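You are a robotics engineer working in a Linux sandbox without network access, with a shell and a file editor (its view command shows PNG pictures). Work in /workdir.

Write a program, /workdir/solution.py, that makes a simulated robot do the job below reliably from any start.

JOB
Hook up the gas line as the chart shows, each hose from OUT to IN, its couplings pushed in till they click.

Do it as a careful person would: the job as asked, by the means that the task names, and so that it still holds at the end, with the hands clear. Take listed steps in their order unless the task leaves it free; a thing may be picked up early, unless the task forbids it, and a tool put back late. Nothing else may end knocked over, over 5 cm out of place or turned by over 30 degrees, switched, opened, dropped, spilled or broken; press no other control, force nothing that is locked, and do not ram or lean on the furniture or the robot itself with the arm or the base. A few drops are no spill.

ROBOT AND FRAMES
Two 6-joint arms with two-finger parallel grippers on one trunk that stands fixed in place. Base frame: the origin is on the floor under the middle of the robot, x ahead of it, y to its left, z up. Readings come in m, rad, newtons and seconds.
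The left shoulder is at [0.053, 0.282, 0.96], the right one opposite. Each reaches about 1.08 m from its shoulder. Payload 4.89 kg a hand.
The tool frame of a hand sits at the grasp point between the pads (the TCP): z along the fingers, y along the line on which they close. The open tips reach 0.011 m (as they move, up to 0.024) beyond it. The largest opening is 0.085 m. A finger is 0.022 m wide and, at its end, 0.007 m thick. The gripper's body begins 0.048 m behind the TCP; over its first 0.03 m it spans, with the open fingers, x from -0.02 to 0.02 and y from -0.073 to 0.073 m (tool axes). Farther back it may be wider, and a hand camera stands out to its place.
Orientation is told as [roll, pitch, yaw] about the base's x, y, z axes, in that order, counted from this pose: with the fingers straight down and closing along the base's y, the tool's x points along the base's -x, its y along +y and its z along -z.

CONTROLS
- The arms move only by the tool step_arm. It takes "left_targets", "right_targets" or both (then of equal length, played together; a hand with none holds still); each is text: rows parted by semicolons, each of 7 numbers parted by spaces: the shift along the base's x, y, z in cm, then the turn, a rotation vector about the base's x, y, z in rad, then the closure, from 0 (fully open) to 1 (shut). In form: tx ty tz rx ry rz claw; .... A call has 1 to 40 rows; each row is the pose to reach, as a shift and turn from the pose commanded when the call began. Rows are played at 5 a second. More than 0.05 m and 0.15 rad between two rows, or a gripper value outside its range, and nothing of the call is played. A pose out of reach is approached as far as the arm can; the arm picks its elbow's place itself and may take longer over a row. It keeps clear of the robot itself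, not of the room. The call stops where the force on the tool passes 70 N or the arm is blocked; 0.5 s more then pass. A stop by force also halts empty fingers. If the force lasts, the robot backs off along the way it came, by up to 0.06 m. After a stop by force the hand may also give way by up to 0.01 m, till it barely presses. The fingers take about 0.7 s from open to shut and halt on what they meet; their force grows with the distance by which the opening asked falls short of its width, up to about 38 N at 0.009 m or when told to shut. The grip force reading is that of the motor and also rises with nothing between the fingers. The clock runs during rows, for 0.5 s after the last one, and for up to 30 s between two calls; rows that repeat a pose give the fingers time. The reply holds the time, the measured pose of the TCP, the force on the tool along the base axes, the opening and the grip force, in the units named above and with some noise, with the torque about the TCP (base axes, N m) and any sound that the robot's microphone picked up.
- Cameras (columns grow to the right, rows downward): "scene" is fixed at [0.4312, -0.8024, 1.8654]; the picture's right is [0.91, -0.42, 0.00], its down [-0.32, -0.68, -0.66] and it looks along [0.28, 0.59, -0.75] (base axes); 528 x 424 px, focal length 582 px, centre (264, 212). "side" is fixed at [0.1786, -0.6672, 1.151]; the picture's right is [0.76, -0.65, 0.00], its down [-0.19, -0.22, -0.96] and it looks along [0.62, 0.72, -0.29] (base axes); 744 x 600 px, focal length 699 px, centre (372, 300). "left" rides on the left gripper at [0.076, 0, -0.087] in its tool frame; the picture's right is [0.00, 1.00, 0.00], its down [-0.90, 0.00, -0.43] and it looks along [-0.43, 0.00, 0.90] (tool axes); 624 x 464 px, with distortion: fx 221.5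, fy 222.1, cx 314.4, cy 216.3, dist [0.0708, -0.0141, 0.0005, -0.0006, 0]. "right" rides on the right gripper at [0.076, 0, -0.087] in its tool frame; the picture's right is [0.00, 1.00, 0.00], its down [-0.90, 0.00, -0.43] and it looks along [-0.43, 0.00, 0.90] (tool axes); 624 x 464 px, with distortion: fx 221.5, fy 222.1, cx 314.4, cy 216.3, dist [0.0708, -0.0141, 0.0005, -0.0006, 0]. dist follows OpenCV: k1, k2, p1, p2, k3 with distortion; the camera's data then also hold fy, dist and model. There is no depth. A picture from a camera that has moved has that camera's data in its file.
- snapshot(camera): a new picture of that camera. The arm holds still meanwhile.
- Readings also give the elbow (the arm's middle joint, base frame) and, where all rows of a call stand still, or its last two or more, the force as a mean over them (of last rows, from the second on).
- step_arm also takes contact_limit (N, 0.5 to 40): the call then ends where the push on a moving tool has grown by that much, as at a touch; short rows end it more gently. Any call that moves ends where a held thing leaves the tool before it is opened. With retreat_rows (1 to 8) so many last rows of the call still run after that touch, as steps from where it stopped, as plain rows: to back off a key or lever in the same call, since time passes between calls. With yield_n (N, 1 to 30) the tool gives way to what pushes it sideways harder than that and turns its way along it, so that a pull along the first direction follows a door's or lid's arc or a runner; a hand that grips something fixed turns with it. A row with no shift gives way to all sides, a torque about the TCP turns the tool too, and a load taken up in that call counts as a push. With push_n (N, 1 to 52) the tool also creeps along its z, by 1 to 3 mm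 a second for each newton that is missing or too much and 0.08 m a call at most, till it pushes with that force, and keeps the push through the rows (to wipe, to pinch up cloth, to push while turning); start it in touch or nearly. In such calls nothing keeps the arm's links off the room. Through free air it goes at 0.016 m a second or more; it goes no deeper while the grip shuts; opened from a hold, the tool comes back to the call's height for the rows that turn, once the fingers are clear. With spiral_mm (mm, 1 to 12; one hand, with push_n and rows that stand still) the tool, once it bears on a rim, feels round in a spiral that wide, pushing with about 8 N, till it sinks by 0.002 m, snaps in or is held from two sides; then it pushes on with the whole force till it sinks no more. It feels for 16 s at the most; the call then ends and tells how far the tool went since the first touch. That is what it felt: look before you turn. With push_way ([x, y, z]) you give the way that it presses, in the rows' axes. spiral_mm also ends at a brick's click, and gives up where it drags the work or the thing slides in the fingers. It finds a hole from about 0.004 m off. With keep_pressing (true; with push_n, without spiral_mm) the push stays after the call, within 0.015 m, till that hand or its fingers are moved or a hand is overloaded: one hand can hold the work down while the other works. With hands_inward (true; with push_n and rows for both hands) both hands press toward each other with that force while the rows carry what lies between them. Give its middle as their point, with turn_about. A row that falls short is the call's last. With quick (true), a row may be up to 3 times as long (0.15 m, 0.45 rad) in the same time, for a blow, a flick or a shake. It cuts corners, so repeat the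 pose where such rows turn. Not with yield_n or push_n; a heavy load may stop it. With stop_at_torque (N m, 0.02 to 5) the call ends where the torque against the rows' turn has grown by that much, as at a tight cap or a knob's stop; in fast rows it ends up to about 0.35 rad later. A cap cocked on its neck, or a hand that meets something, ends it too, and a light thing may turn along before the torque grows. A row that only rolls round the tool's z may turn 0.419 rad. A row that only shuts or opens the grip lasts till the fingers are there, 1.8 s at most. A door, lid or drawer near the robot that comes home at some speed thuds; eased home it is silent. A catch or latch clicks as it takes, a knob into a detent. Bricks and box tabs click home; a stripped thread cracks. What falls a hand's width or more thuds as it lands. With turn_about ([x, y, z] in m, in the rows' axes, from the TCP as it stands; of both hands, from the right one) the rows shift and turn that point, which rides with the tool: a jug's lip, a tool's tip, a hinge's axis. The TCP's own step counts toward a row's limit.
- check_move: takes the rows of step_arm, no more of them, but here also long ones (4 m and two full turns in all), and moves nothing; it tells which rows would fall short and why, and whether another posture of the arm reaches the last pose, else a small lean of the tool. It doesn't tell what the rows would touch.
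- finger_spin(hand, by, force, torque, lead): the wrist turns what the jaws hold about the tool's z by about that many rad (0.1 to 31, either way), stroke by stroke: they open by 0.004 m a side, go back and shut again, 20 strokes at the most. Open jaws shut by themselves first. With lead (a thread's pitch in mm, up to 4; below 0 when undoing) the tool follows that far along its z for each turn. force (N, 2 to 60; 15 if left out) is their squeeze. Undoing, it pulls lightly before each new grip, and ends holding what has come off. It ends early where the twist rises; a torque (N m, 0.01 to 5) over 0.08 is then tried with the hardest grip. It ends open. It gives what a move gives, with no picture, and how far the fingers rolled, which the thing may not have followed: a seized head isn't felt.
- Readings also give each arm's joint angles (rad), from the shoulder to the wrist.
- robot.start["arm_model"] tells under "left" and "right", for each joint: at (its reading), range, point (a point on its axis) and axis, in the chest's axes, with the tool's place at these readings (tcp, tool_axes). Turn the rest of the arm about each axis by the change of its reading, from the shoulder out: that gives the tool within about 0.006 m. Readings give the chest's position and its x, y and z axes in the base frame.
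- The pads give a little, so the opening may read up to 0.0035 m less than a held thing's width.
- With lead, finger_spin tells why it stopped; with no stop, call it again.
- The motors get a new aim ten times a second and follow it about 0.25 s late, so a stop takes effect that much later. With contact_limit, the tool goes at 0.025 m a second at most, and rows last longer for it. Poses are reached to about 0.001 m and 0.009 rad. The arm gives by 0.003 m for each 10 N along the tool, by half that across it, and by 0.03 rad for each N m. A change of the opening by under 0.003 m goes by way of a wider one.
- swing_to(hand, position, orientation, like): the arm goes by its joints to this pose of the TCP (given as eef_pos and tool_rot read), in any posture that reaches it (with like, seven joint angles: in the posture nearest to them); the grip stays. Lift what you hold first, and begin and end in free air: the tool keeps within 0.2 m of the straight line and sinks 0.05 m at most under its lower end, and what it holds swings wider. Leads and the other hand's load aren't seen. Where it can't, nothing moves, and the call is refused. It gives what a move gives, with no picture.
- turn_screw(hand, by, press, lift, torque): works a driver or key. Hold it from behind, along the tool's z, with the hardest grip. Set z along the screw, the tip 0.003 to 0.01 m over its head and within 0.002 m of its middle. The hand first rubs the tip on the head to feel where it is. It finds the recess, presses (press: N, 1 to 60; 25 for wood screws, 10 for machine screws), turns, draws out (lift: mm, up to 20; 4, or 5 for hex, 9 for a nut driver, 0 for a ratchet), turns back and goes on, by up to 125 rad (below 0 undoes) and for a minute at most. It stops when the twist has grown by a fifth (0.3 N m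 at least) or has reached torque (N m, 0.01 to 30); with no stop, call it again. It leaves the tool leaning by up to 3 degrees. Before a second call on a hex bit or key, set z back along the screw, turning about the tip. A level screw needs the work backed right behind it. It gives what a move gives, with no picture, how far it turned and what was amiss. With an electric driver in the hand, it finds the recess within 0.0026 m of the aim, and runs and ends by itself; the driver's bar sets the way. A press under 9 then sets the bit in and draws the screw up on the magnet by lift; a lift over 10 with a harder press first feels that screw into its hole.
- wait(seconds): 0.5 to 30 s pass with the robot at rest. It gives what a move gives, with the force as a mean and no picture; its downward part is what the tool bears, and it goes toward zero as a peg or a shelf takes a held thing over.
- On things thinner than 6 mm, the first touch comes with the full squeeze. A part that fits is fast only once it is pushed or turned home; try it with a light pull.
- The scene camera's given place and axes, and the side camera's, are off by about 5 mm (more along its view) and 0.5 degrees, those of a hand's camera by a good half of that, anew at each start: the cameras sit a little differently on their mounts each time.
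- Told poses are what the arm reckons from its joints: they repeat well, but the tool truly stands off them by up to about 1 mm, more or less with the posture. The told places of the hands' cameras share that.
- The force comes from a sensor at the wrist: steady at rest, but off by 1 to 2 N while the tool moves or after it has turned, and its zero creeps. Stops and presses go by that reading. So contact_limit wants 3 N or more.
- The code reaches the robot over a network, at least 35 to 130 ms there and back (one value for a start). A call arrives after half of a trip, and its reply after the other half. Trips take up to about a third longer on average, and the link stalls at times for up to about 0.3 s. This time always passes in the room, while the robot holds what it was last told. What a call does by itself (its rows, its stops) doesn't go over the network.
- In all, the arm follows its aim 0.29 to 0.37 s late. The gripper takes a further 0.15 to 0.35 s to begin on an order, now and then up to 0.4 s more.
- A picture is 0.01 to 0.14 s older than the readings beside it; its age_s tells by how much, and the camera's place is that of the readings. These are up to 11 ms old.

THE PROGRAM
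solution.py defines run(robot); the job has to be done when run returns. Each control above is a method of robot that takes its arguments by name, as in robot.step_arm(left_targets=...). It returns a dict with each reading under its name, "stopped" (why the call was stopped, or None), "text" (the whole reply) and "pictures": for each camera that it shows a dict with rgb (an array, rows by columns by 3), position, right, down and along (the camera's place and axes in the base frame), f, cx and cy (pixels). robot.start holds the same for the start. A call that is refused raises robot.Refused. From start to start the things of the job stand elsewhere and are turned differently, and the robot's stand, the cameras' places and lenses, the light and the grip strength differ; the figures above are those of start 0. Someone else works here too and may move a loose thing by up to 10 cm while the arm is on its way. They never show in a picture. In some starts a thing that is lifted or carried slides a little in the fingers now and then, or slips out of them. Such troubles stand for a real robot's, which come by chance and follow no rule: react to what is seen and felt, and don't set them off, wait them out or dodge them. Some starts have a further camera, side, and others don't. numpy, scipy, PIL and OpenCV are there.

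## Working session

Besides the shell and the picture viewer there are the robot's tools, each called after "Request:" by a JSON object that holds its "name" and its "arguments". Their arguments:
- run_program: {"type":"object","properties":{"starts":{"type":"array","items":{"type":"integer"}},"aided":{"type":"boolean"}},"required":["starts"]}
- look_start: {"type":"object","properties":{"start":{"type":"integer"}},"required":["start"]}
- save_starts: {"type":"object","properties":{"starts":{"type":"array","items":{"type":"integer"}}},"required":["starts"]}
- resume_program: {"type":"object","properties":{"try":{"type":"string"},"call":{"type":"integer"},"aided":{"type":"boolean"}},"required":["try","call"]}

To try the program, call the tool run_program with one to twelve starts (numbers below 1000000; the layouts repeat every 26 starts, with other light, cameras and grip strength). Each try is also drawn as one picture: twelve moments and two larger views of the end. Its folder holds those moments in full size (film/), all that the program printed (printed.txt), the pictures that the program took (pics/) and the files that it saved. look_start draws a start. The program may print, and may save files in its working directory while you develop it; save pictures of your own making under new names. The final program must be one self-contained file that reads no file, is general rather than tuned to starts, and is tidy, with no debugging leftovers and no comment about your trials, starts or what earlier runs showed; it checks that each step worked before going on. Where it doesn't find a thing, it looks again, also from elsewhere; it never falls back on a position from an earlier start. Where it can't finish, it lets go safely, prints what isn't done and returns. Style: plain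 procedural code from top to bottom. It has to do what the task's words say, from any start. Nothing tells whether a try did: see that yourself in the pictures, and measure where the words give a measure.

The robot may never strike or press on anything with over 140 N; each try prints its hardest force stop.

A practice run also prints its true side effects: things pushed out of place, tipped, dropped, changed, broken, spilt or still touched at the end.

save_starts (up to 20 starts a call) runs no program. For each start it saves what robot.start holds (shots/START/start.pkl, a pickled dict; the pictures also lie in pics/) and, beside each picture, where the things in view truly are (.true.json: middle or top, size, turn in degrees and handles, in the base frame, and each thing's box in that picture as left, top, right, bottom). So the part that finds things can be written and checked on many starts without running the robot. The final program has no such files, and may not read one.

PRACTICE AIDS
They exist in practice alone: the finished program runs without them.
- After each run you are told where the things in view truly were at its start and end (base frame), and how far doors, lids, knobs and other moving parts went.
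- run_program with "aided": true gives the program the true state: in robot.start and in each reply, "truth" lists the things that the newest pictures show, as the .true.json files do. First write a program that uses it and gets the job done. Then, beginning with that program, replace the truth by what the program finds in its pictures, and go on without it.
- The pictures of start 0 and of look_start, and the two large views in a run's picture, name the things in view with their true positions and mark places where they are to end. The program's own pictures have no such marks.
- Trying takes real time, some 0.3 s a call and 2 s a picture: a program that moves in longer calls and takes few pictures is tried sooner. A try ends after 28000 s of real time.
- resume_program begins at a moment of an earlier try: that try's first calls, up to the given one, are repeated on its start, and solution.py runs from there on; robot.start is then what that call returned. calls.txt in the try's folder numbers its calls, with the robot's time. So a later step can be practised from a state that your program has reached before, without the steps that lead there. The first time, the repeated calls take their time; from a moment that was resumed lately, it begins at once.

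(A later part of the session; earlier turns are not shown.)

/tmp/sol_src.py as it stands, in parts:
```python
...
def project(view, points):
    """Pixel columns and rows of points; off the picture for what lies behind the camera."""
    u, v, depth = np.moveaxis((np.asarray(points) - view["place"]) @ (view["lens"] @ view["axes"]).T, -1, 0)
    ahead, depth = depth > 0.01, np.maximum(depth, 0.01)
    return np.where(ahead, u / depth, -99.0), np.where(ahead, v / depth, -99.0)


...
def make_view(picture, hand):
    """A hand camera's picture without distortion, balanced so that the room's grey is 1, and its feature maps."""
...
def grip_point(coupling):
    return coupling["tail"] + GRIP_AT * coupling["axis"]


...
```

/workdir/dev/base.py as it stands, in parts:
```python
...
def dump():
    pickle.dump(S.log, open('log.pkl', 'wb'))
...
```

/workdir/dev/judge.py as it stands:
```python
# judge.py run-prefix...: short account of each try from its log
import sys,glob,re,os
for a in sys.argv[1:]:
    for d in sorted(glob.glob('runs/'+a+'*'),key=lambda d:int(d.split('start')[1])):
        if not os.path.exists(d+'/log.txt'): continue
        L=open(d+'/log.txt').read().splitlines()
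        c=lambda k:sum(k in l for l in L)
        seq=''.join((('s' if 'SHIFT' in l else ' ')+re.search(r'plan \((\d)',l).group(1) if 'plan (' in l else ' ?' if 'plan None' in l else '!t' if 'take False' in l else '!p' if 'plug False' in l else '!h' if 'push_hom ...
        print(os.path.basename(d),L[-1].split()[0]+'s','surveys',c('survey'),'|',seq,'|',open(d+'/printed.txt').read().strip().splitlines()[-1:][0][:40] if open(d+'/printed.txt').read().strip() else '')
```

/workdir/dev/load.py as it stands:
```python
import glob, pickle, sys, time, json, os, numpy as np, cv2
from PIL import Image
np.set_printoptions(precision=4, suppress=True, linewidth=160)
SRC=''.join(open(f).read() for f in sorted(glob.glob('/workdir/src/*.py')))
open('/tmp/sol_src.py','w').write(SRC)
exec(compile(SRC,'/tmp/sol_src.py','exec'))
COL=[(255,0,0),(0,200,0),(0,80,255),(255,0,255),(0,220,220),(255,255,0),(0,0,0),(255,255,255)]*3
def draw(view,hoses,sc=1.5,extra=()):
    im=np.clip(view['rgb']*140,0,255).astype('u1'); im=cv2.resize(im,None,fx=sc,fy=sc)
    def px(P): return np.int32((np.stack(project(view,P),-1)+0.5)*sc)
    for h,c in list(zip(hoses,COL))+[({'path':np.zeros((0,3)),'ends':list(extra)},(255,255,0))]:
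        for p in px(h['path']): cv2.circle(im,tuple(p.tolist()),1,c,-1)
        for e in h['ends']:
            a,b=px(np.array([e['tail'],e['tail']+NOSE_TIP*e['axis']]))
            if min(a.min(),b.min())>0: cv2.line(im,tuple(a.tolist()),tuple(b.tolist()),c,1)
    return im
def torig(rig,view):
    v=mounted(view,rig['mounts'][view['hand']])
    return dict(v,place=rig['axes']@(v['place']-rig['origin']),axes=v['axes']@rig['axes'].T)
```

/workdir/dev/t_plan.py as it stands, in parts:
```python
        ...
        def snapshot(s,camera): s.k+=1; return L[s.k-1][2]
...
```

```bash
cd /workdir && python3 dev/judge.py 016 | cut -c1-260; grep -n "plan (0\|plan (3" runs/016_start121/log.txt | head -3 | cut -c1-100; awk '$1>225' runs/016_start121/log.txt | head -48 | cut -c1-260
```

```text
016_start106 359s surveys 9 |  4 1 6 2 3 0 7 5 | The gas line is hooked up as the chart s
016_start112 368s surveys 10 |  6 2 5 7 4 1 s3 3 0 | The gas line is hooked up as the chart s
016_start114 355s surveys 9 |  4 1 3 0 6 2 5 7 | The gas line is hooked up as the chart s
016_start115 374s surveys 10 |  4 1 3 0 s6 2 6 5 7 | The gas line is hooked up as the chart s
016_start116 400s surveys 11 |  4 1 s6 6 2 5 7 s3 3 0 | The gas line is hooked up as the chart s
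016_start117 348s surveys 9 |  4 1 6 2 5 7 3 0 | The gas line is hooked up as the chart s
016_start119 374s surveys 10 |  4 1 6 2 5 7 s3 3 0 | The gas line is hooked up as the chart s
016_start121 2828s surveys 44 |  4 1 3 0!h!h!h!p 0!h!h!h!p 0!h!h!h!p 0!h!h!h!p 0!h!h!h!p 0!h!h!h!p 0!h!h!h!p 0!h!h!h!p 0!h!h!h!p 0!h!h!h!p 0!h!h!h!p 0!h!h!h!p s0 s0 0!h!h!h!p 0!h!h!h!p 0!h!h!h!p 0!h!h!h!p s2 6 2 7 5 0!h!h!h!p 0!h!h!h!p ? 0!h!h!h!p 0!h!h!h!p 0!
016_start123 446s surveys 12 |  6 2 5 7 4!p 1 s4 4!h!h!p 4 3 0 | The gas line is hooked up as the chart s
016_start124 370s surveys 10 |  4 1 3 0 s6 6 2 7 5 | The gas line is hooked up as the chart s
016_start125 388s surveys 14 |  2 6 5 7 4 1 3 0 | The gas line is hooked up as the chart s
016_start127 332s surveys 9 |  4 1 2 6 5 7 3 0 | The gas line is hooked up as the chart s
14:97   plan (3, 'left', [-0.073, 0.297, 0.008], -0.11, 0.008, 'plug 0.1') [(7, 6.5), (5, 5.7), (6, 
19:139   plan (0, 'left', [-0.18, 0.214, 0.008], 1.13, 0.008, 'plug None') [(0, -8.0), (5, 5.7), (7,
31:229   plan (0, 'left', [-0.153, 0.211, 0.01], 0.28, 0.008, 'plug None') [(0, -7.3), (5, 5.7), (7,
229 d9 survey [1, 3, 4] <3 (-153,211,10|0.3|0.8) c16 m39> <(135,-291,11|0.3|1.0) (160,-383,8|0.3|1.0) c13 m42> <(-134,-124,8|1.7|0.9) (-39,-115,8|1.7|0.8) c8 m47>
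229   plan (0, 'left', [-0.153, 0.211, 0.01], 0.28, 0.008, 'plug None') [(0, -7.3), (5, 5.7), (7, 6.5), (2, 1.2), (6, 1.4)]
235   d10 close ([-1.7, -0.1, -2.4], 8.0, (0.0, 0.82))
265      ['push_n', 'push_way', 'spiral_mm'] [-0.037, 0.246, 0.068, 0.003, 0.297] [-8.1, 2.1, -2.2] 0.0157 ['the left tool went since the first touch: [0.0001, 0.0016, 0.0062]']
265    push_home False [-0.037, 0.246, 0.068, 0.003, 0.297] [-8.1, 2.1, -2.2] 0.0157
286      ['push_n', 'push_way', 'spiral_mm'] [-0.037, 0.244, 0.068, 0.005, 0.313] [-8.5, 3.2, 0.5] 0.0157 ['the left tool went since the first touch: [0.0003, -0.0009, 0.0064]']
286    push_home False [-0.037, 0.244, 0.068, 0.005, 0.313] [-8.5, 3.2, 0.5] 0.0157
307      ['push_n', 'push_way', 'spiral_mm'] [-0.036, 0.244, 0.067, 0.005, 0.298] [-9.7, 3.4, -0.3] 0.0157 ['the left tool went since the first touch: [0.0003, -0.0004, 0.0062]']
307    push_home False [-0.036, 0.244, 0.067, 0.005, 0.298] [-9.7, 3.4, -0.3] 0.0157
315    plug False [-0.16, 0.209, 0.027, 0.27, 0.3] [0.2, -0.4, 3.0] 0.0157
326 d11 survey [1, 3, 4] <3 (-153,209,10|0.3|0.7) c15 m40> <(136,-291,8|0.3|1.0) (160,-384,8|0.3|1.0) c13 m42> <(-39,-115,8|1.7|0.9) (-134,-124,8|1.7|0.9) c9 m46>
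326   plan (0, 'left', [-0.153, 0.209, 0.01], 0.29, 0.008, 'plug None') [(0, -6.6), (5, 5.7), (7, 6.5), (6, 1.4), (2, 1.2)]
333   d12 close ([-2.2, -0.7, -2.1], 8.0, (0.0, 0.79))
362      ['push_n', 'push_way', 'spiral_mm'] [-0.038, 0.249, 0.067, 0.004, 0.29] [-6.9, 1.7, -2.0] 0.0157 ['the left tool went since the first touch: [0.0017, 0.0037, 0.0051]']
362    push_home False [-0.038, 0.249, 0.067, 0.004, 0.29] [-6.9, 1.7, -2.0] 0.0157
383      ['push_n', 'push_way', 'spiral_mm'] [-0.031, 0.247, 0.056, -0.006, 0.297] [-6.9, 0.0, 0.0] 0.0157 ['the left tool went since the first touch: [0.0068, 0.0026, -0.0052]']
383    push_home False [-0.031, 0.247, 0.056, -0.006, 0.297] [-6.9, 0.0, 0.0] 0.0157
398      ['push_n', 'push_way', 'spiral_mm'] [-0.012, 0.241, 0.057, 0.001, 0.052] [-0.6, -0.5, 0.4] 0.0157 ['the left tool went since the first touch: [0.0197, -0.003, -0.0062]', 'stopped in row 2 (left hand): sank']
398    push_home False [-0.012, 0.241, 0.057, 0.001, 0.052] [-0.6, -0.5, 0.4] 0.0157
407      ['contact_limit'] [-0.16, 0.207, 0.042, 0.273, 0.303] [-0.3, 0.8, 3.6] 0.0157 [" as was asked; the commanded pose now lies on the row's line, as far along as the tool got"]
408    set_down False [-0.16, 0.207, 0.044, 0.273, 0.303] [-0.1, 1.3, 2.2] 0.0157
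408    plug False [-0.16, 0.207, 0.044, 0.273, 0.303] [-0.1, 1.3, 2.2] 0.0157
419 d13 survey [1, 3, 4] <3 (-135,203,10|0.1|0.8) c16 m39> <(135,-291,8|0.3|1.0) (160,-383,8|0.3|1.0) c14 m41> <(-39,-115,8|1.7|0.9) (-134,-124,8|1.7|0.9) c8 m47>
419   plan (0, 'left', [-0.135, 0.203, 0.01], 0.12, 0.008, 'plug None') [(0, -5.9), (5, 5.7), (7, 6.5), (6, 1.4), (2, 1.2)]
425   d14 close ([-2.2, -0.1, -2.3], 8.0, (0.0, 0.8))
454      ['push_n', 'push_way', 'spiral_mm'] [-0.037, 0.25, 0.063, 0.001, 0.292] [-7.0, 1.2, -2.4] 0.0157 ['the left tool went since the first touch: [0.0018, 0.0053, 0.0019]']
454    push_home False [-0.037, 0.25, 0.063, 0.001, 0.292] [-7.0, 1.2, -2.4] 0.0157
475      ['push_n', 'push_way', 'spiral_mm'] [-0.032, 0.25, 0.059, -0.003, 0.304] [-7.8, -2.8, -1.6] 0.0157 ['the left tool went since the first touch: [0.0059, 0.0056, -0.0026]']
475    push_home False [-0.032, 0.25, 0.059, -0.003, 0.304] [-7.8, -2.8, -1.6] 0.0157
495      ['push_n', 'push_way', 'spiral_mm'] [-0.014, 0.248, 0.066, 0.001, 0.147] [-3.5, -0.5, 1.0] 0.0157 ['the left tool went since the first touch: [0.0179, 0.0035, 0.0038]', 'stopped in row 2 (left hand): sank']
495    push_home False [-0.014, 0.248, 0.066, 0.001, 0.147] [-3.5, -0.5, 1.0] 0.0157
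504      ['contact_limit'] [-0.141, 0.203, 0.038, 0.121, 0.302] [-0.3, 0.4, 3.7] 0.0157 [" as was asked; the commanded pose now lies on the row's line, as far along as the tool got"]
505    set_down False [-0.141, 0.203, 0.04, 0.121, 0.302] [-0.7, -0.7, 1.6] 0.0157
505    plug False [-0.141, 0.203, 0.04, 0.121, 0.302] [-0.7, -0.7, 1.6] 0.0157
516 d15 survey [1, 3, 4] <3 (-124,199,11|-0.0|0.7) c16 m39> <(160,-384,8|0.3|1.0) (135,-292,8|0.3|1.0) c15 m40> <(-40,-115,8|1.7|0.8) (-134,-123,8|1.7|0.9) c8 m47>
516   plan (0, 'left', [-0.124, 0.199, 0.011], -0.03, 0.008, 'plug None') [(0, -5.2), (7, 6.5), (5, 5.7), (6, 1.4), (2, 1.2)]
523   d16 close ([-2.0, 0.3, -3.0], 8.0, (0.0, 0.82))
552      ['push_n', 'push_way', 'spiral_mm'] [-0.038, 0.246, 0.068, -0.0, 0.298] [-7.1, 2.5, -0.9] 0.0157 ['the left tool went since the first touch: [0.0003, 0.0013, 0.006]']
552    push_home False [-0.038, 0.246, 0.068, -0.0, 0.298] [-7.1, 2.5, -0.9] 0.0157
573      ['push_n', 'push_way', 'spiral_mm'] [-0.038, 0.243, 0.068, 0.005, 0.298] [-8.4, 3.0, 0.4] 0.0157 ['the left tool went since the first touch: [0.0004, -0.0012, 0.0063]']
573    push_home False [-0.038, 0.243, 0.068, 0.005, 0.298] [-8.4, 3.0, 0.4] 0.0157
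594      ['push_n', 'push_way', 'spiral_mm'] [-0.037, 0.245, 0.068, 0.004, 0.302] [-11.0, 3.6, -1.6] 0.0157 ['the left tool went since the first touch: [0.0001, 0.0, 0.0064]']
594    push_home False [-0.037, 0.245, 0.068, 0.004, 0.302] [-11.0, 3.6, -1.6] 0.0157
602    plug False [-0.132, 0.199, 0.027, 0.009, 0.3] [-0.3, 0.2, 1.6] 0.0157
613 d17 survey [1, 3, 4] <3 (-124,197,9|0.0|0.7) c16 m39> <(158,-384,11|0.3|1.0) (137,-291,9|0.3|1.0) c14 m41> <(-39,-116,8|1.7|0.9) (-134,-124,8|1.7|0.9) c9 m46>
613   plan (0, 'left', [-0.124, 0.197, 0.009], 0.03, 0.008, 'plug None') [(0, -4.5), (7, 6.5), (5, 5.7), (6, 1.4), (2, 1.2)]
620   d18 close ([-2.0, -0.0, -1.4], 8.0, (0.0, 0.81))
650      ['push_n', 'push_way', 'spiral_mm'] [-0.038, 0.244, 0.068, 0.004, 0.291] [-8.9, 3.1, -0.2] 0.0157 ['the left tool went since the first touch: [0.0011, -0.0004, 0.0063]']
```

View /workdir/runs/016_start121/film.png

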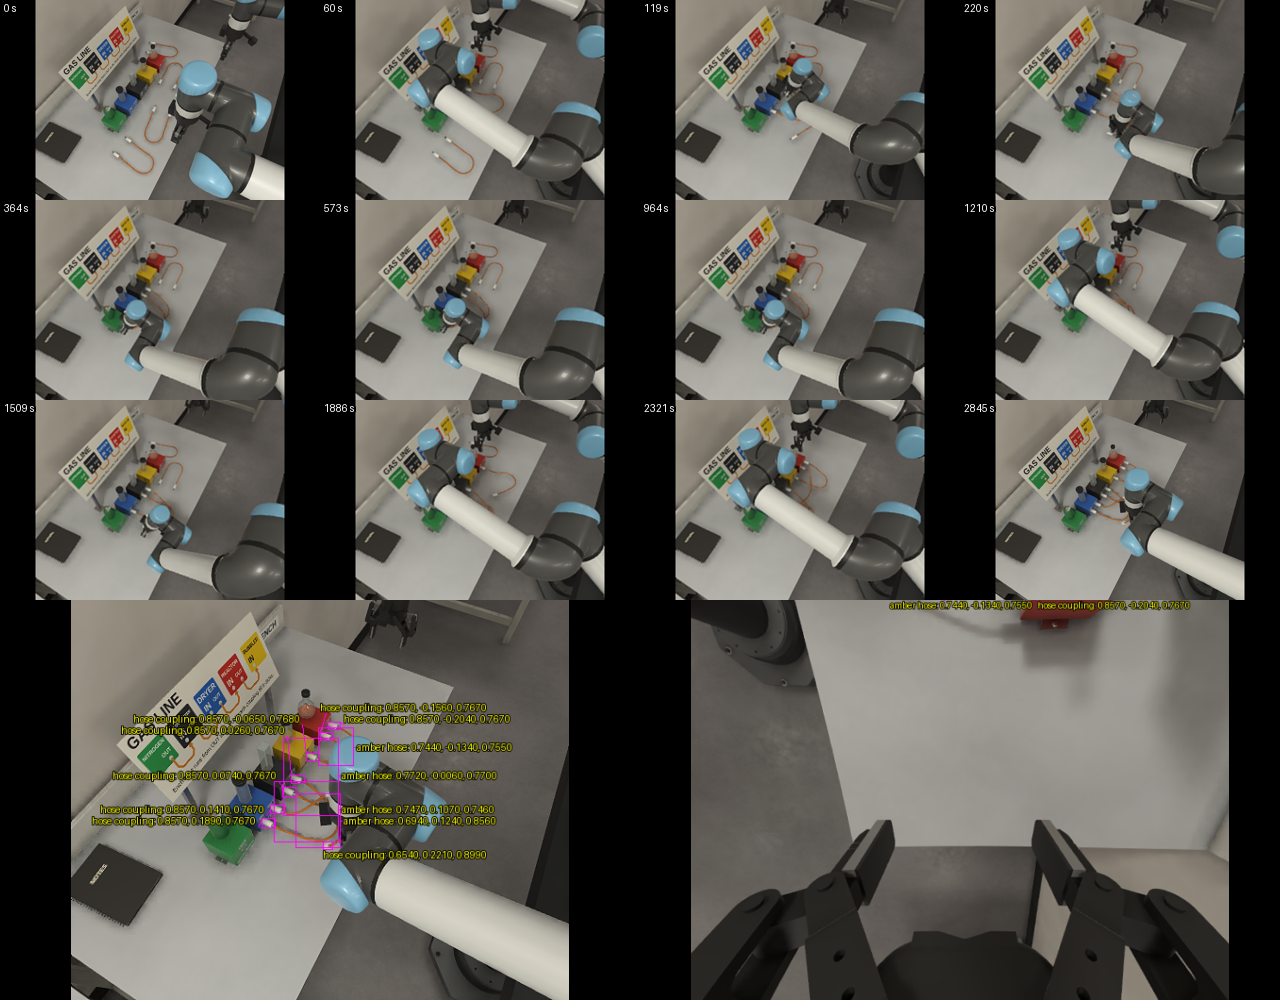

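```bash
cd /workdir && sed -n 18,30p runs/016_start121/log.txt | cut -c1-250; cat dev/showclose.py; tail -22 runs/016_start121/log.txt | cut -c1-220; cat > /tmp/t.py <<'E'
exec(open('dev/load.py').read())
for f in sorted(glob.glob('runs/016_start121/d*_close.pkl'))[3:12]:
    D=pickle.load(open(f,'rb')); h=D['handle']
    if h['end']: print(f[-14:], h['point'].round(4), h['end']['axis'].round(2), round(h['end']['score'],2))
E
python3 /tmp/t.py
```

```text
139 d7 survey [1, 3, 4] <3 (-180,214,8|1.1|0.9) c13 m42> <(-39,-115,8|1.7|0.9) (-134,-123,8|1.7|0.9) c9 m46> <(135,-293,12|0.2|1.0) (159,-384,9|0.3|1.0) c14 m41>
139   plan (0, 'left', [-0.18, 0.214, 0.008], 1.13, 0.008, 'plug None') [(0, -8.0), (5, 5.7), (7, 6.8), (6, 1.4), (2, 1.2)]
145   d8 close ([-0.1, 0.2, -0.2], 8.0, (0.0, 1.05))
167      ['push_n', 'push_way', 'spiral_mm'] [-0.018, 0.242, 0.061, -0.01, 0.141] [-2.5, -0.6, 2.9] 0.0157 ['the left tool went since the first touch: [0.0179, -0.0029, -0.0012]', 'stopped in row 2 (left hand): sank']
167    push_home False [-0.018, 0.242, 0.061, -0.01, 0.141] [-2.5, -0.6, 2.9] 0.0157
191      ['push_n', 'push_way', 'spiral_mm'] [-0.018, 0.248, 0.067, 0.005, 0.202] [-7.2, 2.0, -1.6] 0.0157 ['the left tool went since the first touch: [0.0005, 0.0031, 0.0067]']
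191    push_home False [-0.018, 0.248, 0.067, 0.005, 0.202] [-7.2, 2.0, -1.6] 0.0157
208      ['push_n', 'push_way', 'spiral_mm'] [-0.014, 0.246, 0.06, -0.009, 0.157] [-2.2, -1.0, 0.9] 0.0157 ['the left tool went since the first touch: [0.0051, 0.0019, -0.0022]', 'stopped in row 2 (left hand): sank']
208    push_home False [-0.014, 0.246, 0.06, -0.009, 0.157] [-2.2, -1.0, 0.9] 0.0157
217      ['contact_limit'] [-0.182, 0.21, 0.059, 1.117, 0.304] [-0.5, 1.2, 4.0] 0.0157 [" as was asked; the commanded pose now lies on the row's line, as far along as the tool got"]
218    set_down False [-0.183, 0.21, 0.061, 1.117, 0.298] [0.1, 1.6, 2.3] 0.0157
218    plug False [-0.183, 0.21, 0.061, 1.117, 0.298] [0.1, 1.6, 2.3] 0.0157
229 d9 survey [1, 3, 4] <3 (-153,211,10|0.3|0.8) c16 m39> <(135,-291,11|0.3|1.0) (160,-383,8|0.3|1.0) c13 m42> <(-134,-124,8|1.7|0.9) (-39,-115,8|1.7|0.8) c8 m47>
exec(open('dev/load.py').read())
ims=[]
for a in sys.argv[1:]:
    d,k=a.split(':'); D=pickle.load(open('runs/%s/d%02d_close.pkl'%(d,int(k)),'rb')); h,p,T=D['raw'][0]
    v=torig(D['rig'],make_view(p,h)); e=(D['new'] or D['handle'])['end']
    im=draw(v,[],1.0,[e] if e else [])
    im[v['hidden']>0,2]=120
    u=np.int32(project(v,D['handle']['point'])); cv2.circle(im,tuple(u.tolist()),2,(255,0,0),-1)
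    ims.append(cv2.resize(im[60:330,160:470],None,fx=1.5,fy=1.5)); cv2.putText(ims[-1],a,(3,14),0,0.5,(255,255,0),1)
    if e: print(a,fit_coupling(D['rig'],[v],e,[0.004,0.004,0,0.1,0])['score'],len(views_of(D['rig'],[v],e)))
Image.fromarray(np.hstack(ims)).save('v/a.png')
2664    push_home False [-0.037, 0.246, 0.068, 0.004, 0.293] [-8.3, 2.0, -1.3] 0.0157
2685      ['push_n', 'push_way', 'spiral_mm'] [-0.03, 0.248, 0.057, -0.002, 0.295] [-6.3, -2.1, -1.6] 0.0157 ['the left tool went since the first touch: [0.0071, 0.0035, -0.0046]']
2685    push_home False [-0.03, 0.248, 0.057, -0.002, 0.295] [-6.3, -2.1, -1.6] 0.0157
2703      ['push_n', 'push_way', 'spiral_mm'] [-0.012, 0.243, 0.066, 0.001, 0.066] [-1.9, -1.3, 1.1] 0.0157 ['the left tool went since the first touch: [0.0185, -0.0018, 0.0031]', 'stopped in row 2 (left hand): sank']
2703    push_home False [-0.012, 0.243, 0.066, 0.001, 0.066] [-1.9, -1.3, 1.1] 0.0157
2711      ['contact_limit'] [-0.114, 0.181, 0.039, -0.322, 0.299] [1.1, -0.1, 3.2] 0.0157 [" as was asked; the commanded pose now lies on the row's line, as far along as the tool got"]
2712    set_down False [-0.115, 0.18, 0.04, -0.323, 0.299] [1.4, 1.5, 1.7] 0.0157
2712    plug False [-0.115, 0.18, 0.04, -0.323, 0.299] [1.4, 1.5, 1.7] 0.0157
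2723 d76 survey [1, 2, 3, 4, 5, 6, 7] <6 2 c45 m10> <3 (-98,174,9|-0.3|0.4) c33 m19>
2723   plan (0, 'left', [-0.098, 0.174, 0.009], -0.29, 0.008, 'plug None') [(0, 9.5)]
2731   d77 close ([2.2, 0.3, -0.5], 8.0, (0.0, 0.84))
2761      ['push_n', 'push_way', 'spiral_mm'] [-0.038, 0.244, 0.068, 0.003, 0.297] [-6.3, 2.7, -1.3] 0.0157 ['the left tool went since the first touch: [0.0007, -0.0007, 0.0065]']
2761    push_home False [-0.038, 0.244, 0.068, 0.003, 0.297] [-6.3, 2.7, -1.3] 0.0157
2781      ['push_n', 'push_way', 'spiral_mm'] [-0.038, 0.244, 0.067, 0.005, 0.3] [-8.6, 3.4, -1.3] 0.0157 ['the left tool went since the first touch: [0.0003, -0.0007, 0.0065]']
2781    push_home False [-0.038, 0.244, 0.067, 0.005, 0.3] [-8.6, 3.4, -1.3] 0.0157
2802      ['push_n', 'push_way', 'spiral_mm'] [-0.036, 0.25, 0.063, 0.0, 0.289] [-9.3, -1.6, -2.1] 0.0157 ['the left tool went since the first touch: [0.0018, 0.0055, 0.0022]']
2802    push_home False [-0.036, 0.25, 0.063, 0.0, 0.289] [-9.3, -1.6, -2.1] 0.0157
2810    plug False [-0.101, 0.177, 0.028, -0.382, 0.298] [-0.3, 0.1, 3.6] 0.0157
2822 d78 survey [1, 2, 3, 4, 5, 6, 7] <6 2 c45 m10> <3 (-89,167,9|2.4|0.5) c44 m11>
2822     unreach right [-0.14, 0.17, 0.02, 0.59, 0.0] [-0.14, 0.17, 0.23, 0.59, 0.0] : row 3, 4 (row 3: joint 3 at its end (1 is at the shoulder); short by 0.028 m and 0.087 rad; another posture 
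2822   plan (0, 'left', [-0.145, 0.166, 0.003], 0.59, 0.003, 'SHIFT [-0.245, 0.166, 0.024, 0.592, 0.0]') [(0, 10.2)]
2828   d79 close ([0.5, -0.8, 0.0], 3.0, None)
/d08_close.pkl [-0.1801  0.2139  0.0082] [0.43 0.9  0.01] 0.94
/d10_close.pkl [-0.1525  0.2106  0.0104] [0.95 0.27 0.17] 0.75
/d12_close.pkl [-0.1526  0.2091  0.0101] [0.95 0.28 0.15] 0.74
/d14_close.pkl [-0.1345  0.2034  0.0103] [0.98 0.11 0.16] 0.76
/d16_close.pkl [-0.1235  0.1989  0.011 ] [ 0.98 -0.03  0.22] 0.75
/d18_close.pkl [-0.1243  0.1972  0.0094] [0.99 0.03 0.1 ] 0.72
/d20_close.pkl [-0.1143  0.1915  0.0101] [ 0.99 -0.08  0.15] 0.73
/d22_close.pkl [-0.1182  0.1893  0.0081] [ 1.    0.06 -0.01] 0.42
/d24_close.pkl [-0.1058  0.1843  0.0095] [ 0.99 -0.12  0.11] 0.72
```

```bash
cd /workdir && grep -n -A14 "plan (4" runs/016_start123/log.txt | cut -c1-240 | sed -n 1,40p
```

```text
22:171   plan (4, 'left', [-0.173, 0.151, 0.008], -1.98, 0.008, 'plug 0.02') [(1, 1.1), (4, 0.0), (0, 7.2), (3, 7.2)]
23-181   d10 close ([0.7, 0.3, 0.0], 8.0, (0.0, 1.05))
24-196      [] [-0.11, 0.004, 0.271, -0.004, 0.309] [-3.3, -1.3, 1.3] 0.0 ['heard: thud', 'stopped in row 4 (left hand): the held thing left the tool']
25-196    plug False [-0.11, 0.004, 0.271, -0.004, 0.309] [-3.3, -1.3, 1.3] 0.0
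26-206 d11 survey [2, 5, 6, 7] <(-70,-1,10|0.5|1.0) (-116,97,8|0.5|1.0) c9 m46> <(-4,481,10|-0.2|0.9) (-28,389,9|-0.2|1.0) c10 m45>
27-206   plan (1, 'left', [-0.116, 0.097, 0.008], 0.52, 0.008, 'plug -0.02') [(4, 0.7), (1, 0.4), (0, 5.3), (3, 3.2)]
28-212   d12 close ([0.2, 0.9, -0.2], 8.0, (0.0, 1.04))
29-237      ['push_n', 'push_way', 'spiral_mm'] [-0.022, 0.153, 0.062, 0.0, 0.223] [-0.6, -1.4, -1.1] 0.0156 ['the left tool went since the first touch: [0.0101, 0.0001, 0.0024]', 'heard: snap', 'stopped in row 2 (left hand): sank']
30-237    push_home True [-0.022, 0.153, 0.062, 0.0, 0.223] [-0.6, -1.4, -1.1] 0.0156
31-247 d13 survey [1, 2, 5, 6, 7] <1 (-122,18,15|-0.6|0.9) c14 m41> <(-28,389,10|-0.2|1.0) (-4,482,9|-0.2|0.9) c10 m45>
32:247   plan (4, 'left', [-0.18, 0.061, 0.003], -0.75, 0.003, 'SHIFT [-0.23, 0.086, 0.024, -0.749, 0.0]') [(4, -7.3), (3, 3.6), (0, 5.2)]
33-255   d14 close ([1.0, 1.0, 0.0], 3.0, None)
34-278 d15 survey [1, 2, 5, 6, 7] <1 (-187,22,8|-1.2|1.0) c13 m42> <(-28,389,9|-0.2|1.0) (-3,481,9|-0.2|0.9) c10 m45>
35:278   plan (4, 'left', [-0.187, 0.022, 0.008], -1.16, 0.008, 'plug None') [(4, -6.6), (3, 3.0), (0, 4.8)]
36-287   d16 close ([-0.5, -0.1, -0.1], 8.0, (0.0, 1.03))
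37-311      ['push_n', 'push_way', 'spiral_mm'] [-0.023, -0.01, 0.064, 0.005, 0.138] [0.4, 0.5, 1.5] 0.0156 ['the left tool went since the first touch: [0.0123, -0.0003, 0.0025]', 'stopped in row 2 (left hand): sank']
38-311    push_home False [-0.023, -0.01, 0.064, 0.005, 0.138] [0.4, 0.5, 1.5] 0.0156
39-322      ['push_n', 'push_way', 'spiral_mm'] [-0.029, -0.015, 0.066, 0.004, 0.316] [0.1, -0.3, 1.6] 0.0 ['the left tool went since the first touch: [0.004, -0.0045, 0.0039]', 'stopped in row 2 (left hand): the held thing left the tool']
40-322    push_home False [-0.029, -0.015, 0.066, 0.004, 0.316] [0.1, -0.3, 1.6] 0.0
41-323    plug False [-0.047, -0.015, 0.065, 0.005, 0.312] [0.3, 0.1, -0.4] 0.0
42-334 d17 survey [1, 2, 5, 6, 7] <(-28,-9,38|-0.1|1.0) 1 c20 m35> <(-4,481,10|-0.2|0.9) (-29,389,9|-0.2|1.0) c10 m45>
43:334   plan (4, 'right', [-0.028, -0.009, 0.038], -0.06, 0.008, 'plug None') [(4, -5.9), (0, 6.5), (3, 2.1)]
44-341   d18 close ([1.3, -0.3, 0.0], 37.8, (0.15, 1.0))
45-358      ['push_n', 'push_way', 'spiral_mm'] [-0.02, -0.009, 0.059, -0.004, 0.086] [-1.5, -1.0, 0.0] 0.0164 ['the right tool went since the first touch: [0.0074, 0.0005, 0.0004]', 'heard: snap', 'stopped in row 2 (right hand): sank']
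46-358    push_home True [-0.02, -0.009, 0.059, -0.004, 0.086] [-1.5, -1.0, 0.0] 0.0164
47-369 d19 survey [1, 2, 4, 5, 6, 7] <(-4,481,10|-0.2|0.9) (-28,390,9|-0.2|1.0) c10 m45>
48-369   plan (3, 'left', [-0.028, 0.39, 0.009], -0.23, 0.008, 'plug 0.1') [(0, 4.4), (3, 0.1)]
49-376   d20 close ([0.4, 0.0, -0.6], 8.0, (0.0, 1.05))
50-401      ['push_n', 'push_way', 'spiral_mm'] [-0.023, 0.038, 0.062, 0.001, 0.239] [-1.7, -0.6, -1.3] 0.0156 ['the left tool went since the first touch: [0.0072, -0.0003, 0.0011]', 'heard: snap', 'stopped in row 2 (left hand): sank']
51-401    push_home True [-0.023, 0.038, 0.062, 0.001, 0.239] [-1.7, -0.6, -1.3] 0.0156
52-412 d21 survey [1, 2, 3, 4, 5, 6, 7] <3 (-188,228,8|1.2|1.0) c13 m42>
53-412   plan (0, 'left', [-0.188, 0.228, 0.008], 1.21, 0.008, 'plug None') [(0, -8.0)]
54-418   d22 close ([-0.5, -0.6, 0.0], 8.0, (0.0, 1.04))
55-436      ['push_n', 'push_way', 'spiral_mm'] [-0.024, 0.244, 0.063, -0.006, 0.241] [-2.0, 0.3, 0.8] 0.0156 ['the left tool went since the first touch: [0.0095, 0.0003, 0.0009]', 'heard: snap', 'stopped in row 2 (left hand): sank']
56-436    push_home True [-0.024, 0.244, 0.063, -0.006, 0.241] [-2.0, 0.3, 0.8] 0.0156
57-446 d23 survey [0, 1, 2, 3, 4, 5, 6, 7] <6 2 c45 m10>
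```

```bash
cd /workdir && cat > /tmp/t.py <<'E'
exec(open('dev/load.py').read())
ims=[]
for k in (8,10,14,18):
    D=pickle.load(open('runs/016_start121/d%02d_close.pkl'%k,'rb')); h,p,T=D['raw'][0]
    v=torig(D['rig'],make_view(p,h)); u=np.int32(project(v,D['handle']['point']))
    im=np.clip(v['rgb']*140,0,255).astype('u1')[u[1]-60:u[1]+50,u[0]-40:u[0]+40]
    ims.append(cv2.resize(im,None,fx=4,fy=4,interpolation=cv2.INTER_CUBIC))
top=np.hstack(ims)
ims=[]
for k in (7,9,13,17):
    D=pickle.load(open('runs/016_start121/d%02d_survey.pkl'%k,'rb')); h,p,T=D['raw'][2]
    v=torig(D['rig'],make_view(p,h)); e=[e for hh in D['hoses'] for e in hh['ends'] if e['port'] is None and e['tail'][1]>0.1][0]
    u=np.int32(project(v,grip_point(e)))
    im=np.clip(v['rgb']*140,0,255).astype('u1')[u[1]-55:u[1]+55,u[0]-40:u[0]+40]
    ims.append(cv2.resize(im,(320,440),interpolation=cv2.INTER_CUBIC))
Image.fromarray(np.vstack([top,np.hstack(ims)])).save('v/a.png')
E
python3 /tmp/t.py; ls runs/016_start121/ | head -5; ls runs/016_start121/film
```

```text
calls.txt
d01_survey.pkl
d02_close.pkl
d03_survey.pkl
d04_close.pkl
00_0s.png
01_60s.png
02_119s.png
03_220s.png
04_364s.png
05_573s.png
06_964s.png
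07_1210s.png
08_1509s.png
09_1886s.png
10_2321s.png
11_2845s.pngTraceback (most recent call last):
  File "/tmp/t.py", line 15, in <module>
    ims.append(cv2.resize(im,(320,440),interpolation=cv2.INTER_CUBIC))
               ~~~~~~~~~~^^^^^^^^^^^^^^^^^^^^^^^^^^^^^^^^^^^^^^^^^^^^
cv2.error: OpenCV(4.12.0) /io/opencv/modules/imgproc/src/resize.cpp:4208: error: (-215:Assertion failed) !ssize.empty() in function 'resize'
```

View /workdir/v/a.png

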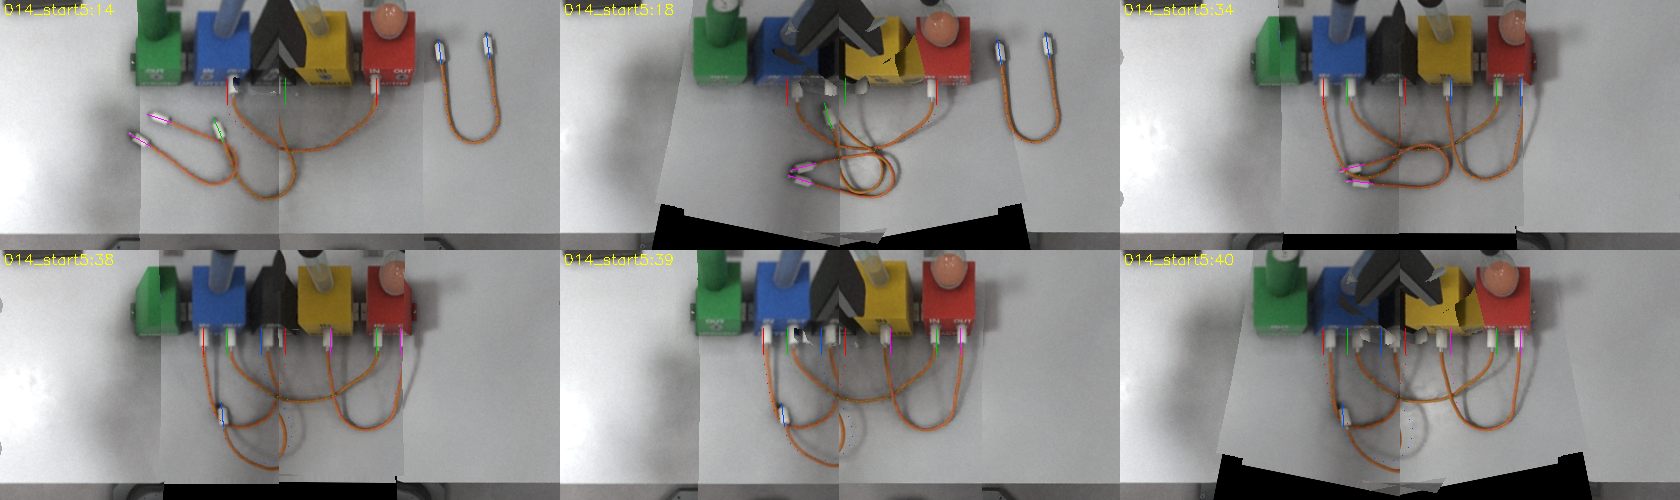

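```bash
cd /workdir && cat > /tmp/t.py <<'E'
exec(open('dev/load.py').read())
def crop(v,P,w=80,h=110,s=4):
    u=project(v,P); im=cv2.getRectSubPix(np.clip(v['rgb']*140,0,255).astype('u1'),(w,h),(float(u[0]),float(u[1])))
    return cv2.resize(im,None,fx=s,fy=s,interpolation=cv2.INTER_CUBIC)
ims=[]
for k in (8,10,14,18):
    D=pickle.load(open('runs/016_start121/d%02d_close.pkl'%k,'rb')); h,p,T=D['raw'][0]
    ims.append(crop(torig(D['rig'],make_view(p,h)),D['handle']['point']))
top=np.hstack(ims)
ims=[]
for k in (7,9,13,17):
    D=pickle.load(open('runs/016_start121/d%02d_survey.pkl'%k,'rb')); h,p,T=D['raw'][2]
    v=torig(D['rig'],make_view(p,h)); e=[e for hh in D['hoses'] for e in hh['ends'] if e['port'] is None and e['tail'][1]>0.1][0]
    h,p,T=D['raw'][0]
    ims.append(crop(torig(D['rig'],make_view(p,h)),grip_point(e),40,55,8))
Image.fromarray(np.vstack([top,np.hstack(ims)])).save('v/a.png')
E
python3 /tmp/t.py
```

```text
(no output)
```

View /workdir/v/a.png

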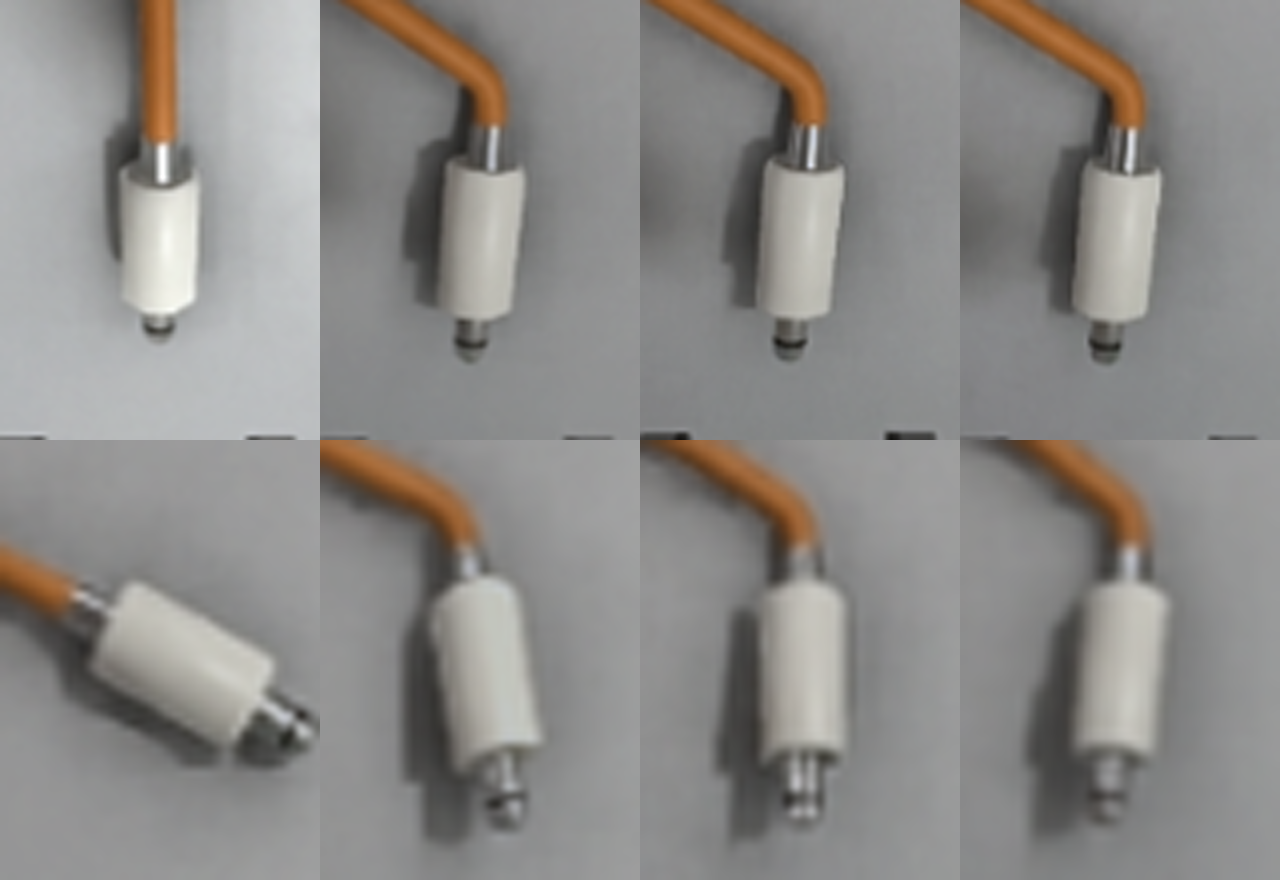

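```bash
cd /workdir && awk '$2>143 && $2<220' runs/016_start121/calls.txt | tr '\n' ';'; ls runs/016_start121/pics | head -3; ls runs/016_start121/pics | wc -l; echo; awk '$2>285 && $2<324' runs/016_start123/calls.txt | tr '\n' ';'; du -sh runs; df -h /workdir | tail -1
cat > dev/peek.py <<'E'
def run(robot):
    import pickle
    out = []
    for cam in ('left', 'right'):
        r = robot.snapshot(camera=cam)
        out.append(r)
    pickle.dump(out, open('peek.pkl', 'wb'))
E
cp dev/peek.py solution.py
```

```text
77 144.7 s step_arm;78 144.7 s snapshot;79 146.2 s step_arm;80 148.7 s step_arm;81 150.8 s step_arm;82 154.4 s step_arm;83 156.9 s step_arm;84 166.8 s step_arm;85 169.2 s step_arm;86 170.3 s step_arm;87 191.0 s step_arm;88 193.3 s step_arm;89 194.6 s step_arm;90 207.6 s step_arm;91 210.2 s step_arm;92 213.9 s step_arm;93 215.4 s step_arm;94 216.7 s step_arm;95 217.8 s step_arm;96 219.8 s step_arm;000_left.json
000_left.png
000_right.json
446

144 286.8 s step_arm;145 286.9 s snapshot;146 288.4 s step_arm;147 290.7 s step_arm;148 293.1 s step_arm;149 296.9 s step_arm;150 299.4 s step_arm;151 310.9 s step_arm;152 313.1 s step_arm;153 314.2 s step_arm;154 321.5 s step_arm;155 323.3 s step_arm;4.6G	runs
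/dev/vda        252G  6.1G   76G   8% /
```

Request:
{"name": "resume_program", "arguments": {"try": "016_start121", "call": 81, "aided": true}}

```text
start 121: the program ran to its end; ended at 151 s after 2 calls; force stops 0; side effects: gas hose0 a is still touched; picture: runs/017_start121/film.png
truly, at the start (base frame, m): amber hose middle [0.694, 0.393, 0.729]; hose coupling middle [0.814, 0.426, 0.733], turned -97.0 degrees; hose coupling middle [0.802, 0.331, 0.733], turned -97.0 degrees; amber hose middle [0.705, 0.213, 0.729]; hose coupling middle [0.772, 0.107, 0.733], turned -171.0 degrees; hose coupling middle [0.677, 0.092, 0.733], turned -171.0 degrees; amber hose middle [0.913, -0.329, 0.729]; hose coupling middle [1.011, -0.252, 0.733], turned -75.0 degrees; hose coupling middle [1.036, -0.345, 0.733], turned -75.0 degrees; amber hose middle [0.792, -0.194, 0.729]; hose coupling middle [0.734, -0.083, 0.733], turned 5.0 degrees; hose coupling middle [0.83, -0.074, 0.733], turned 5.0 degrees
truly, at the end (base frame, m): amber hose middle [0.696, 0.103, 0.739]; hose coupling middle [0.692, 0.255, 0.733], turned -26.0 degrees; hose coupling middle [0.857, 0.074, 0.767], turned -90.0 degrees; amber hose middle [0.747, 0.107, 0.747]; hose coupling middle [0.857, 0.189, 0.767], turned -90.0 degrees; hose coupling middle [0.857, 0.026, 0.767], turned -90.0 degrees; amber hose middle [0.913, -0.329, 0.729]; hose coupling middle [1.011, -0.252, 0.733], turned -75.0 degrees; hose coupling middle [1.036, -0.345, 0.733], turned -75.0 degrees; amber hose middle [0.792, -0.194, 0.729]; hose coupling middle [0.734, -0.083, 0.733], turned 5.0 degrees; hose coupling middle [0.83, -0.074, 0.733], turned 5.0 degrees
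```

Request:
{"name": "resume_program", "arguments": {"try": "016_start121", "call": 83, "aided": true}}

```text
start 121: the program ran to its end; ended at 157 s after 2 calls; force stops 0; side effects: gas hose0 a is still touched; picture: runs/018_start121/film.png
truly, at the start (base frame, m): amber hose middle [0.694, 0.393, 0.729]; hose coupling middle [0.814, 0.426, 0.733], turned -97.0 degrees; hose coupling middle [0.802, 0.331, 0.733], turned -97.0 degrees; amber hose middle [0.705, 0.213, 0.729]; hose coupling middle [0.772, 0.107, 0.733], turned -171.0 degrees; hose coupling middle [0.677, 0.092, 0.733], turned -171.0 degrees; amber hose middle [0.913, -0.329, 0.729]; hose coupling middle [1.011, -0.252, 0.733], turned -75.0 degrees; hose coupling middle [1.036, -0.345, 0.733], turned -75.0 degrees; amber hose middle [0.792, -0.194, 0.729]; hose coupling middle [0.734, -0.083, 0.733], turned 5.0 degrees; hose coupling middle [0.83, -0.074, 0.733], turned 5.0 degrees
truly, at the end (base frame, m): amber hose middle [0.74, 0.172, 0.75]; hose coupling middle [0.834, 0.279, 0.768], turned -90.0 degrees; hose coupling middle [0.857, 0.074, 0.767], turned -90.0 degrees; amber hose middle [0.747, 0.107, 0.747]; hose coupling middle [0.857, 0.189, 0.767], turned -90.0 degrees; hose coupling middle [0.857, 0.026, 0.767], turned -90.0 degrees; amber hose middle [0.913, -0.329, 0.729]; hose coupling middle [1.011, -0.252, 0.733], turned -75.0 degrees; hose coupling middle [1.036, -0.345, 0.733], turned -75.0 degrees; amber hose middle [0.792, -0.194, 0.729]; hose coupling middle [0.734, -0.083, 0.733], turned 5.0 degrees; hose coupling middle [0.83, -0.074, 0.733], turned 5.0 degrees; notebook middle [1.13, 0.52, 0.731], turned -86.0 degrees
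```

Request:
{"name": "resume_program", "arguments": {"try": "016_start121", "call": 86, "aided": true}}

```text
start 121: the program ran to its end; ended at 166 s after 2 calls; force stops 0; side effects: gas hose0 a is still touched; picture: runs/019_start121/film.png
truly, at the start (base frame, m): amber hose middle [0.694, 0.393, 0.729]; hose coupling middle [0.814, 0.426, 0.733], turned -97.0 degrees; hose coupling middle [0.802, 0.331, 0.733], turned -97.0 degrees; amber hose middle [0.705, 0.213, 0.729]; hose coupling middle [0.772, 0.107, 0.733], turned -171.0 degrees; hose coupling middle [0.677, 0.092, 0.733], turned -171.0 degrees; amber hose middle [0.913, -0.329, 0.729]; hose coupling middle [1.011, -0.252, 0.733], turned -75.0 degrees; hose coupling middle [1.036, -0.345, 0.733], turned -75.0 degrees; amber hose middle [0.792, -0.194, 0.729]; hose coupling middle [0.734, -0.083, 0.733], turned 5.0 degrees; hose coupling middle [0.83, -0.074, 0.733], turned 5.0 degrees
truly, at the end (base frame, m): amber hose middle [0.738, 0.173, 0.749]; hose coupling middle [0.829, 0.282, 0.77], turned -89.0 degrees; hose coupling middle [0.857, 0.074, 0.767], turned -90.0 degrees; amber hose middle [0.747, 0.107, 0.747]; hose coupling middle [0.857, 0.189, 0.767], turned -90.0 degrees; hose coupling middle [0.857, 0.026, 0.767], turned -90.0 degrees; amber hose middle [0.913, -0.329, 0.729]; hose coupling middle [1.011, -0.252, 0.733], turned -75.0 degrees; hose coupling middle [1.036, -0.345, 0.733], turned -75.0 degrees; amber hose middle [0.792, -0.194, 0.729]; hose coupling middle [0.734, -0.083, 0.733], turned 5.0 degrees; hose coupling middle [0.83, -0.074, 0.733], turned 5.0 degrees; notebook middle [1.13, 0.52, 0.731], turned -86.0 degrees
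```

```bash
cd /workdir && cat runs/019_start121/calls.txt | tail -12 | tr '\n' ';'; cat > /tmp/t.py <<'E'
exec(open('dev/load.py').read())
ims=[]
for d in ('017','018','019'):
    r=pickle.load(open('runs/%s_start121/peek.pkl'%d,'rb'))[0]
    print([k for k in r.keys()]); print([ (t) for t in r['truth']][:2] if 'truth' in r else None)
    p=r['pictures']['left']
    ims.append(cv2.resize(p['rgb'][100:330,254:374],None,fx=3.6,fy=3.6,interpolation=cv2.INTER_CUBIC))
Image.fromarray(np.hstack(ims)).save('v/a.png')
E
python3 /tmp/t.py
```

```text
77 144.7 s step_arm;78 144.7 s snapshot;79 146.2 s step_arm;80 148.7 s step_arm;81 150.8 s step_arm;82 154.4 s step_arm;83 156.9 s step_arm;84 162.7 s step_arm;85 165.1 s step_arm;86 166.2 s step_arm;87 166.3 s snapshot;88 166.3 s snapshot;['stopped', 'text', 'taken', 'truth', 'pictures']
[{'name': 'amber hose', 'centre': [0.696, 0.103, 0.739], 'corners': [[0.681, 0.233, 0.733], [0.63, 0.106, 0.728], [0.694, 0.044, 0.739], [0.832, 0.074, 0.767]], 'top_z': 0.767}, {'name': 'hose coupling', 'centre': [0.692, 0.255, 0.733], 'size': [0.016, 0.016, 0.052], 'yaw': -26.0, 'tilt': 90, 'foot_top_z': [0.725, 0.741]}]
['stopped', 'text', 'taken', 'truth', 'pictures']
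[{'name': 'amber hose', 'centre': [0.74, 0.172, 0.75], 'corners': [[0.81, 0.279, 0.768], [0.699, 0.224, 0.74], [0.707, 0.12, 0.741], [0.832, 0.074, 0.767]], 'top_z': 0.768}, {'name': 'hose coupling', 'centre': [0.834, 0.279, 0.768], 'size': [0.016, 0.016, 0.052], 'yaw': -90.0, 'tilt': 90, 'foot_top_z': [0.76, 0.776]}]
['stopped', 'text', 'taken', 'truth', 'pictures']
[{'name': 'amber hose', 'centre': [0.738, 0.173, 0.749], 'corners': [[0.804, 0.282, 0.769], [0.696, 0.223, 0.739], [0.713, 0.115, 0.742], [0.832, 0.074, 0.767]], 'top_z': 0.769}, {'name': 'hose coupling', 'centre': [0.829, 0.282, 0.77], 'size': [0.016, 0.016, 0.052], 'yaw': -89.0, 'tilt': 93, 'foot_top_z': [0.761, 0.779]}]
```

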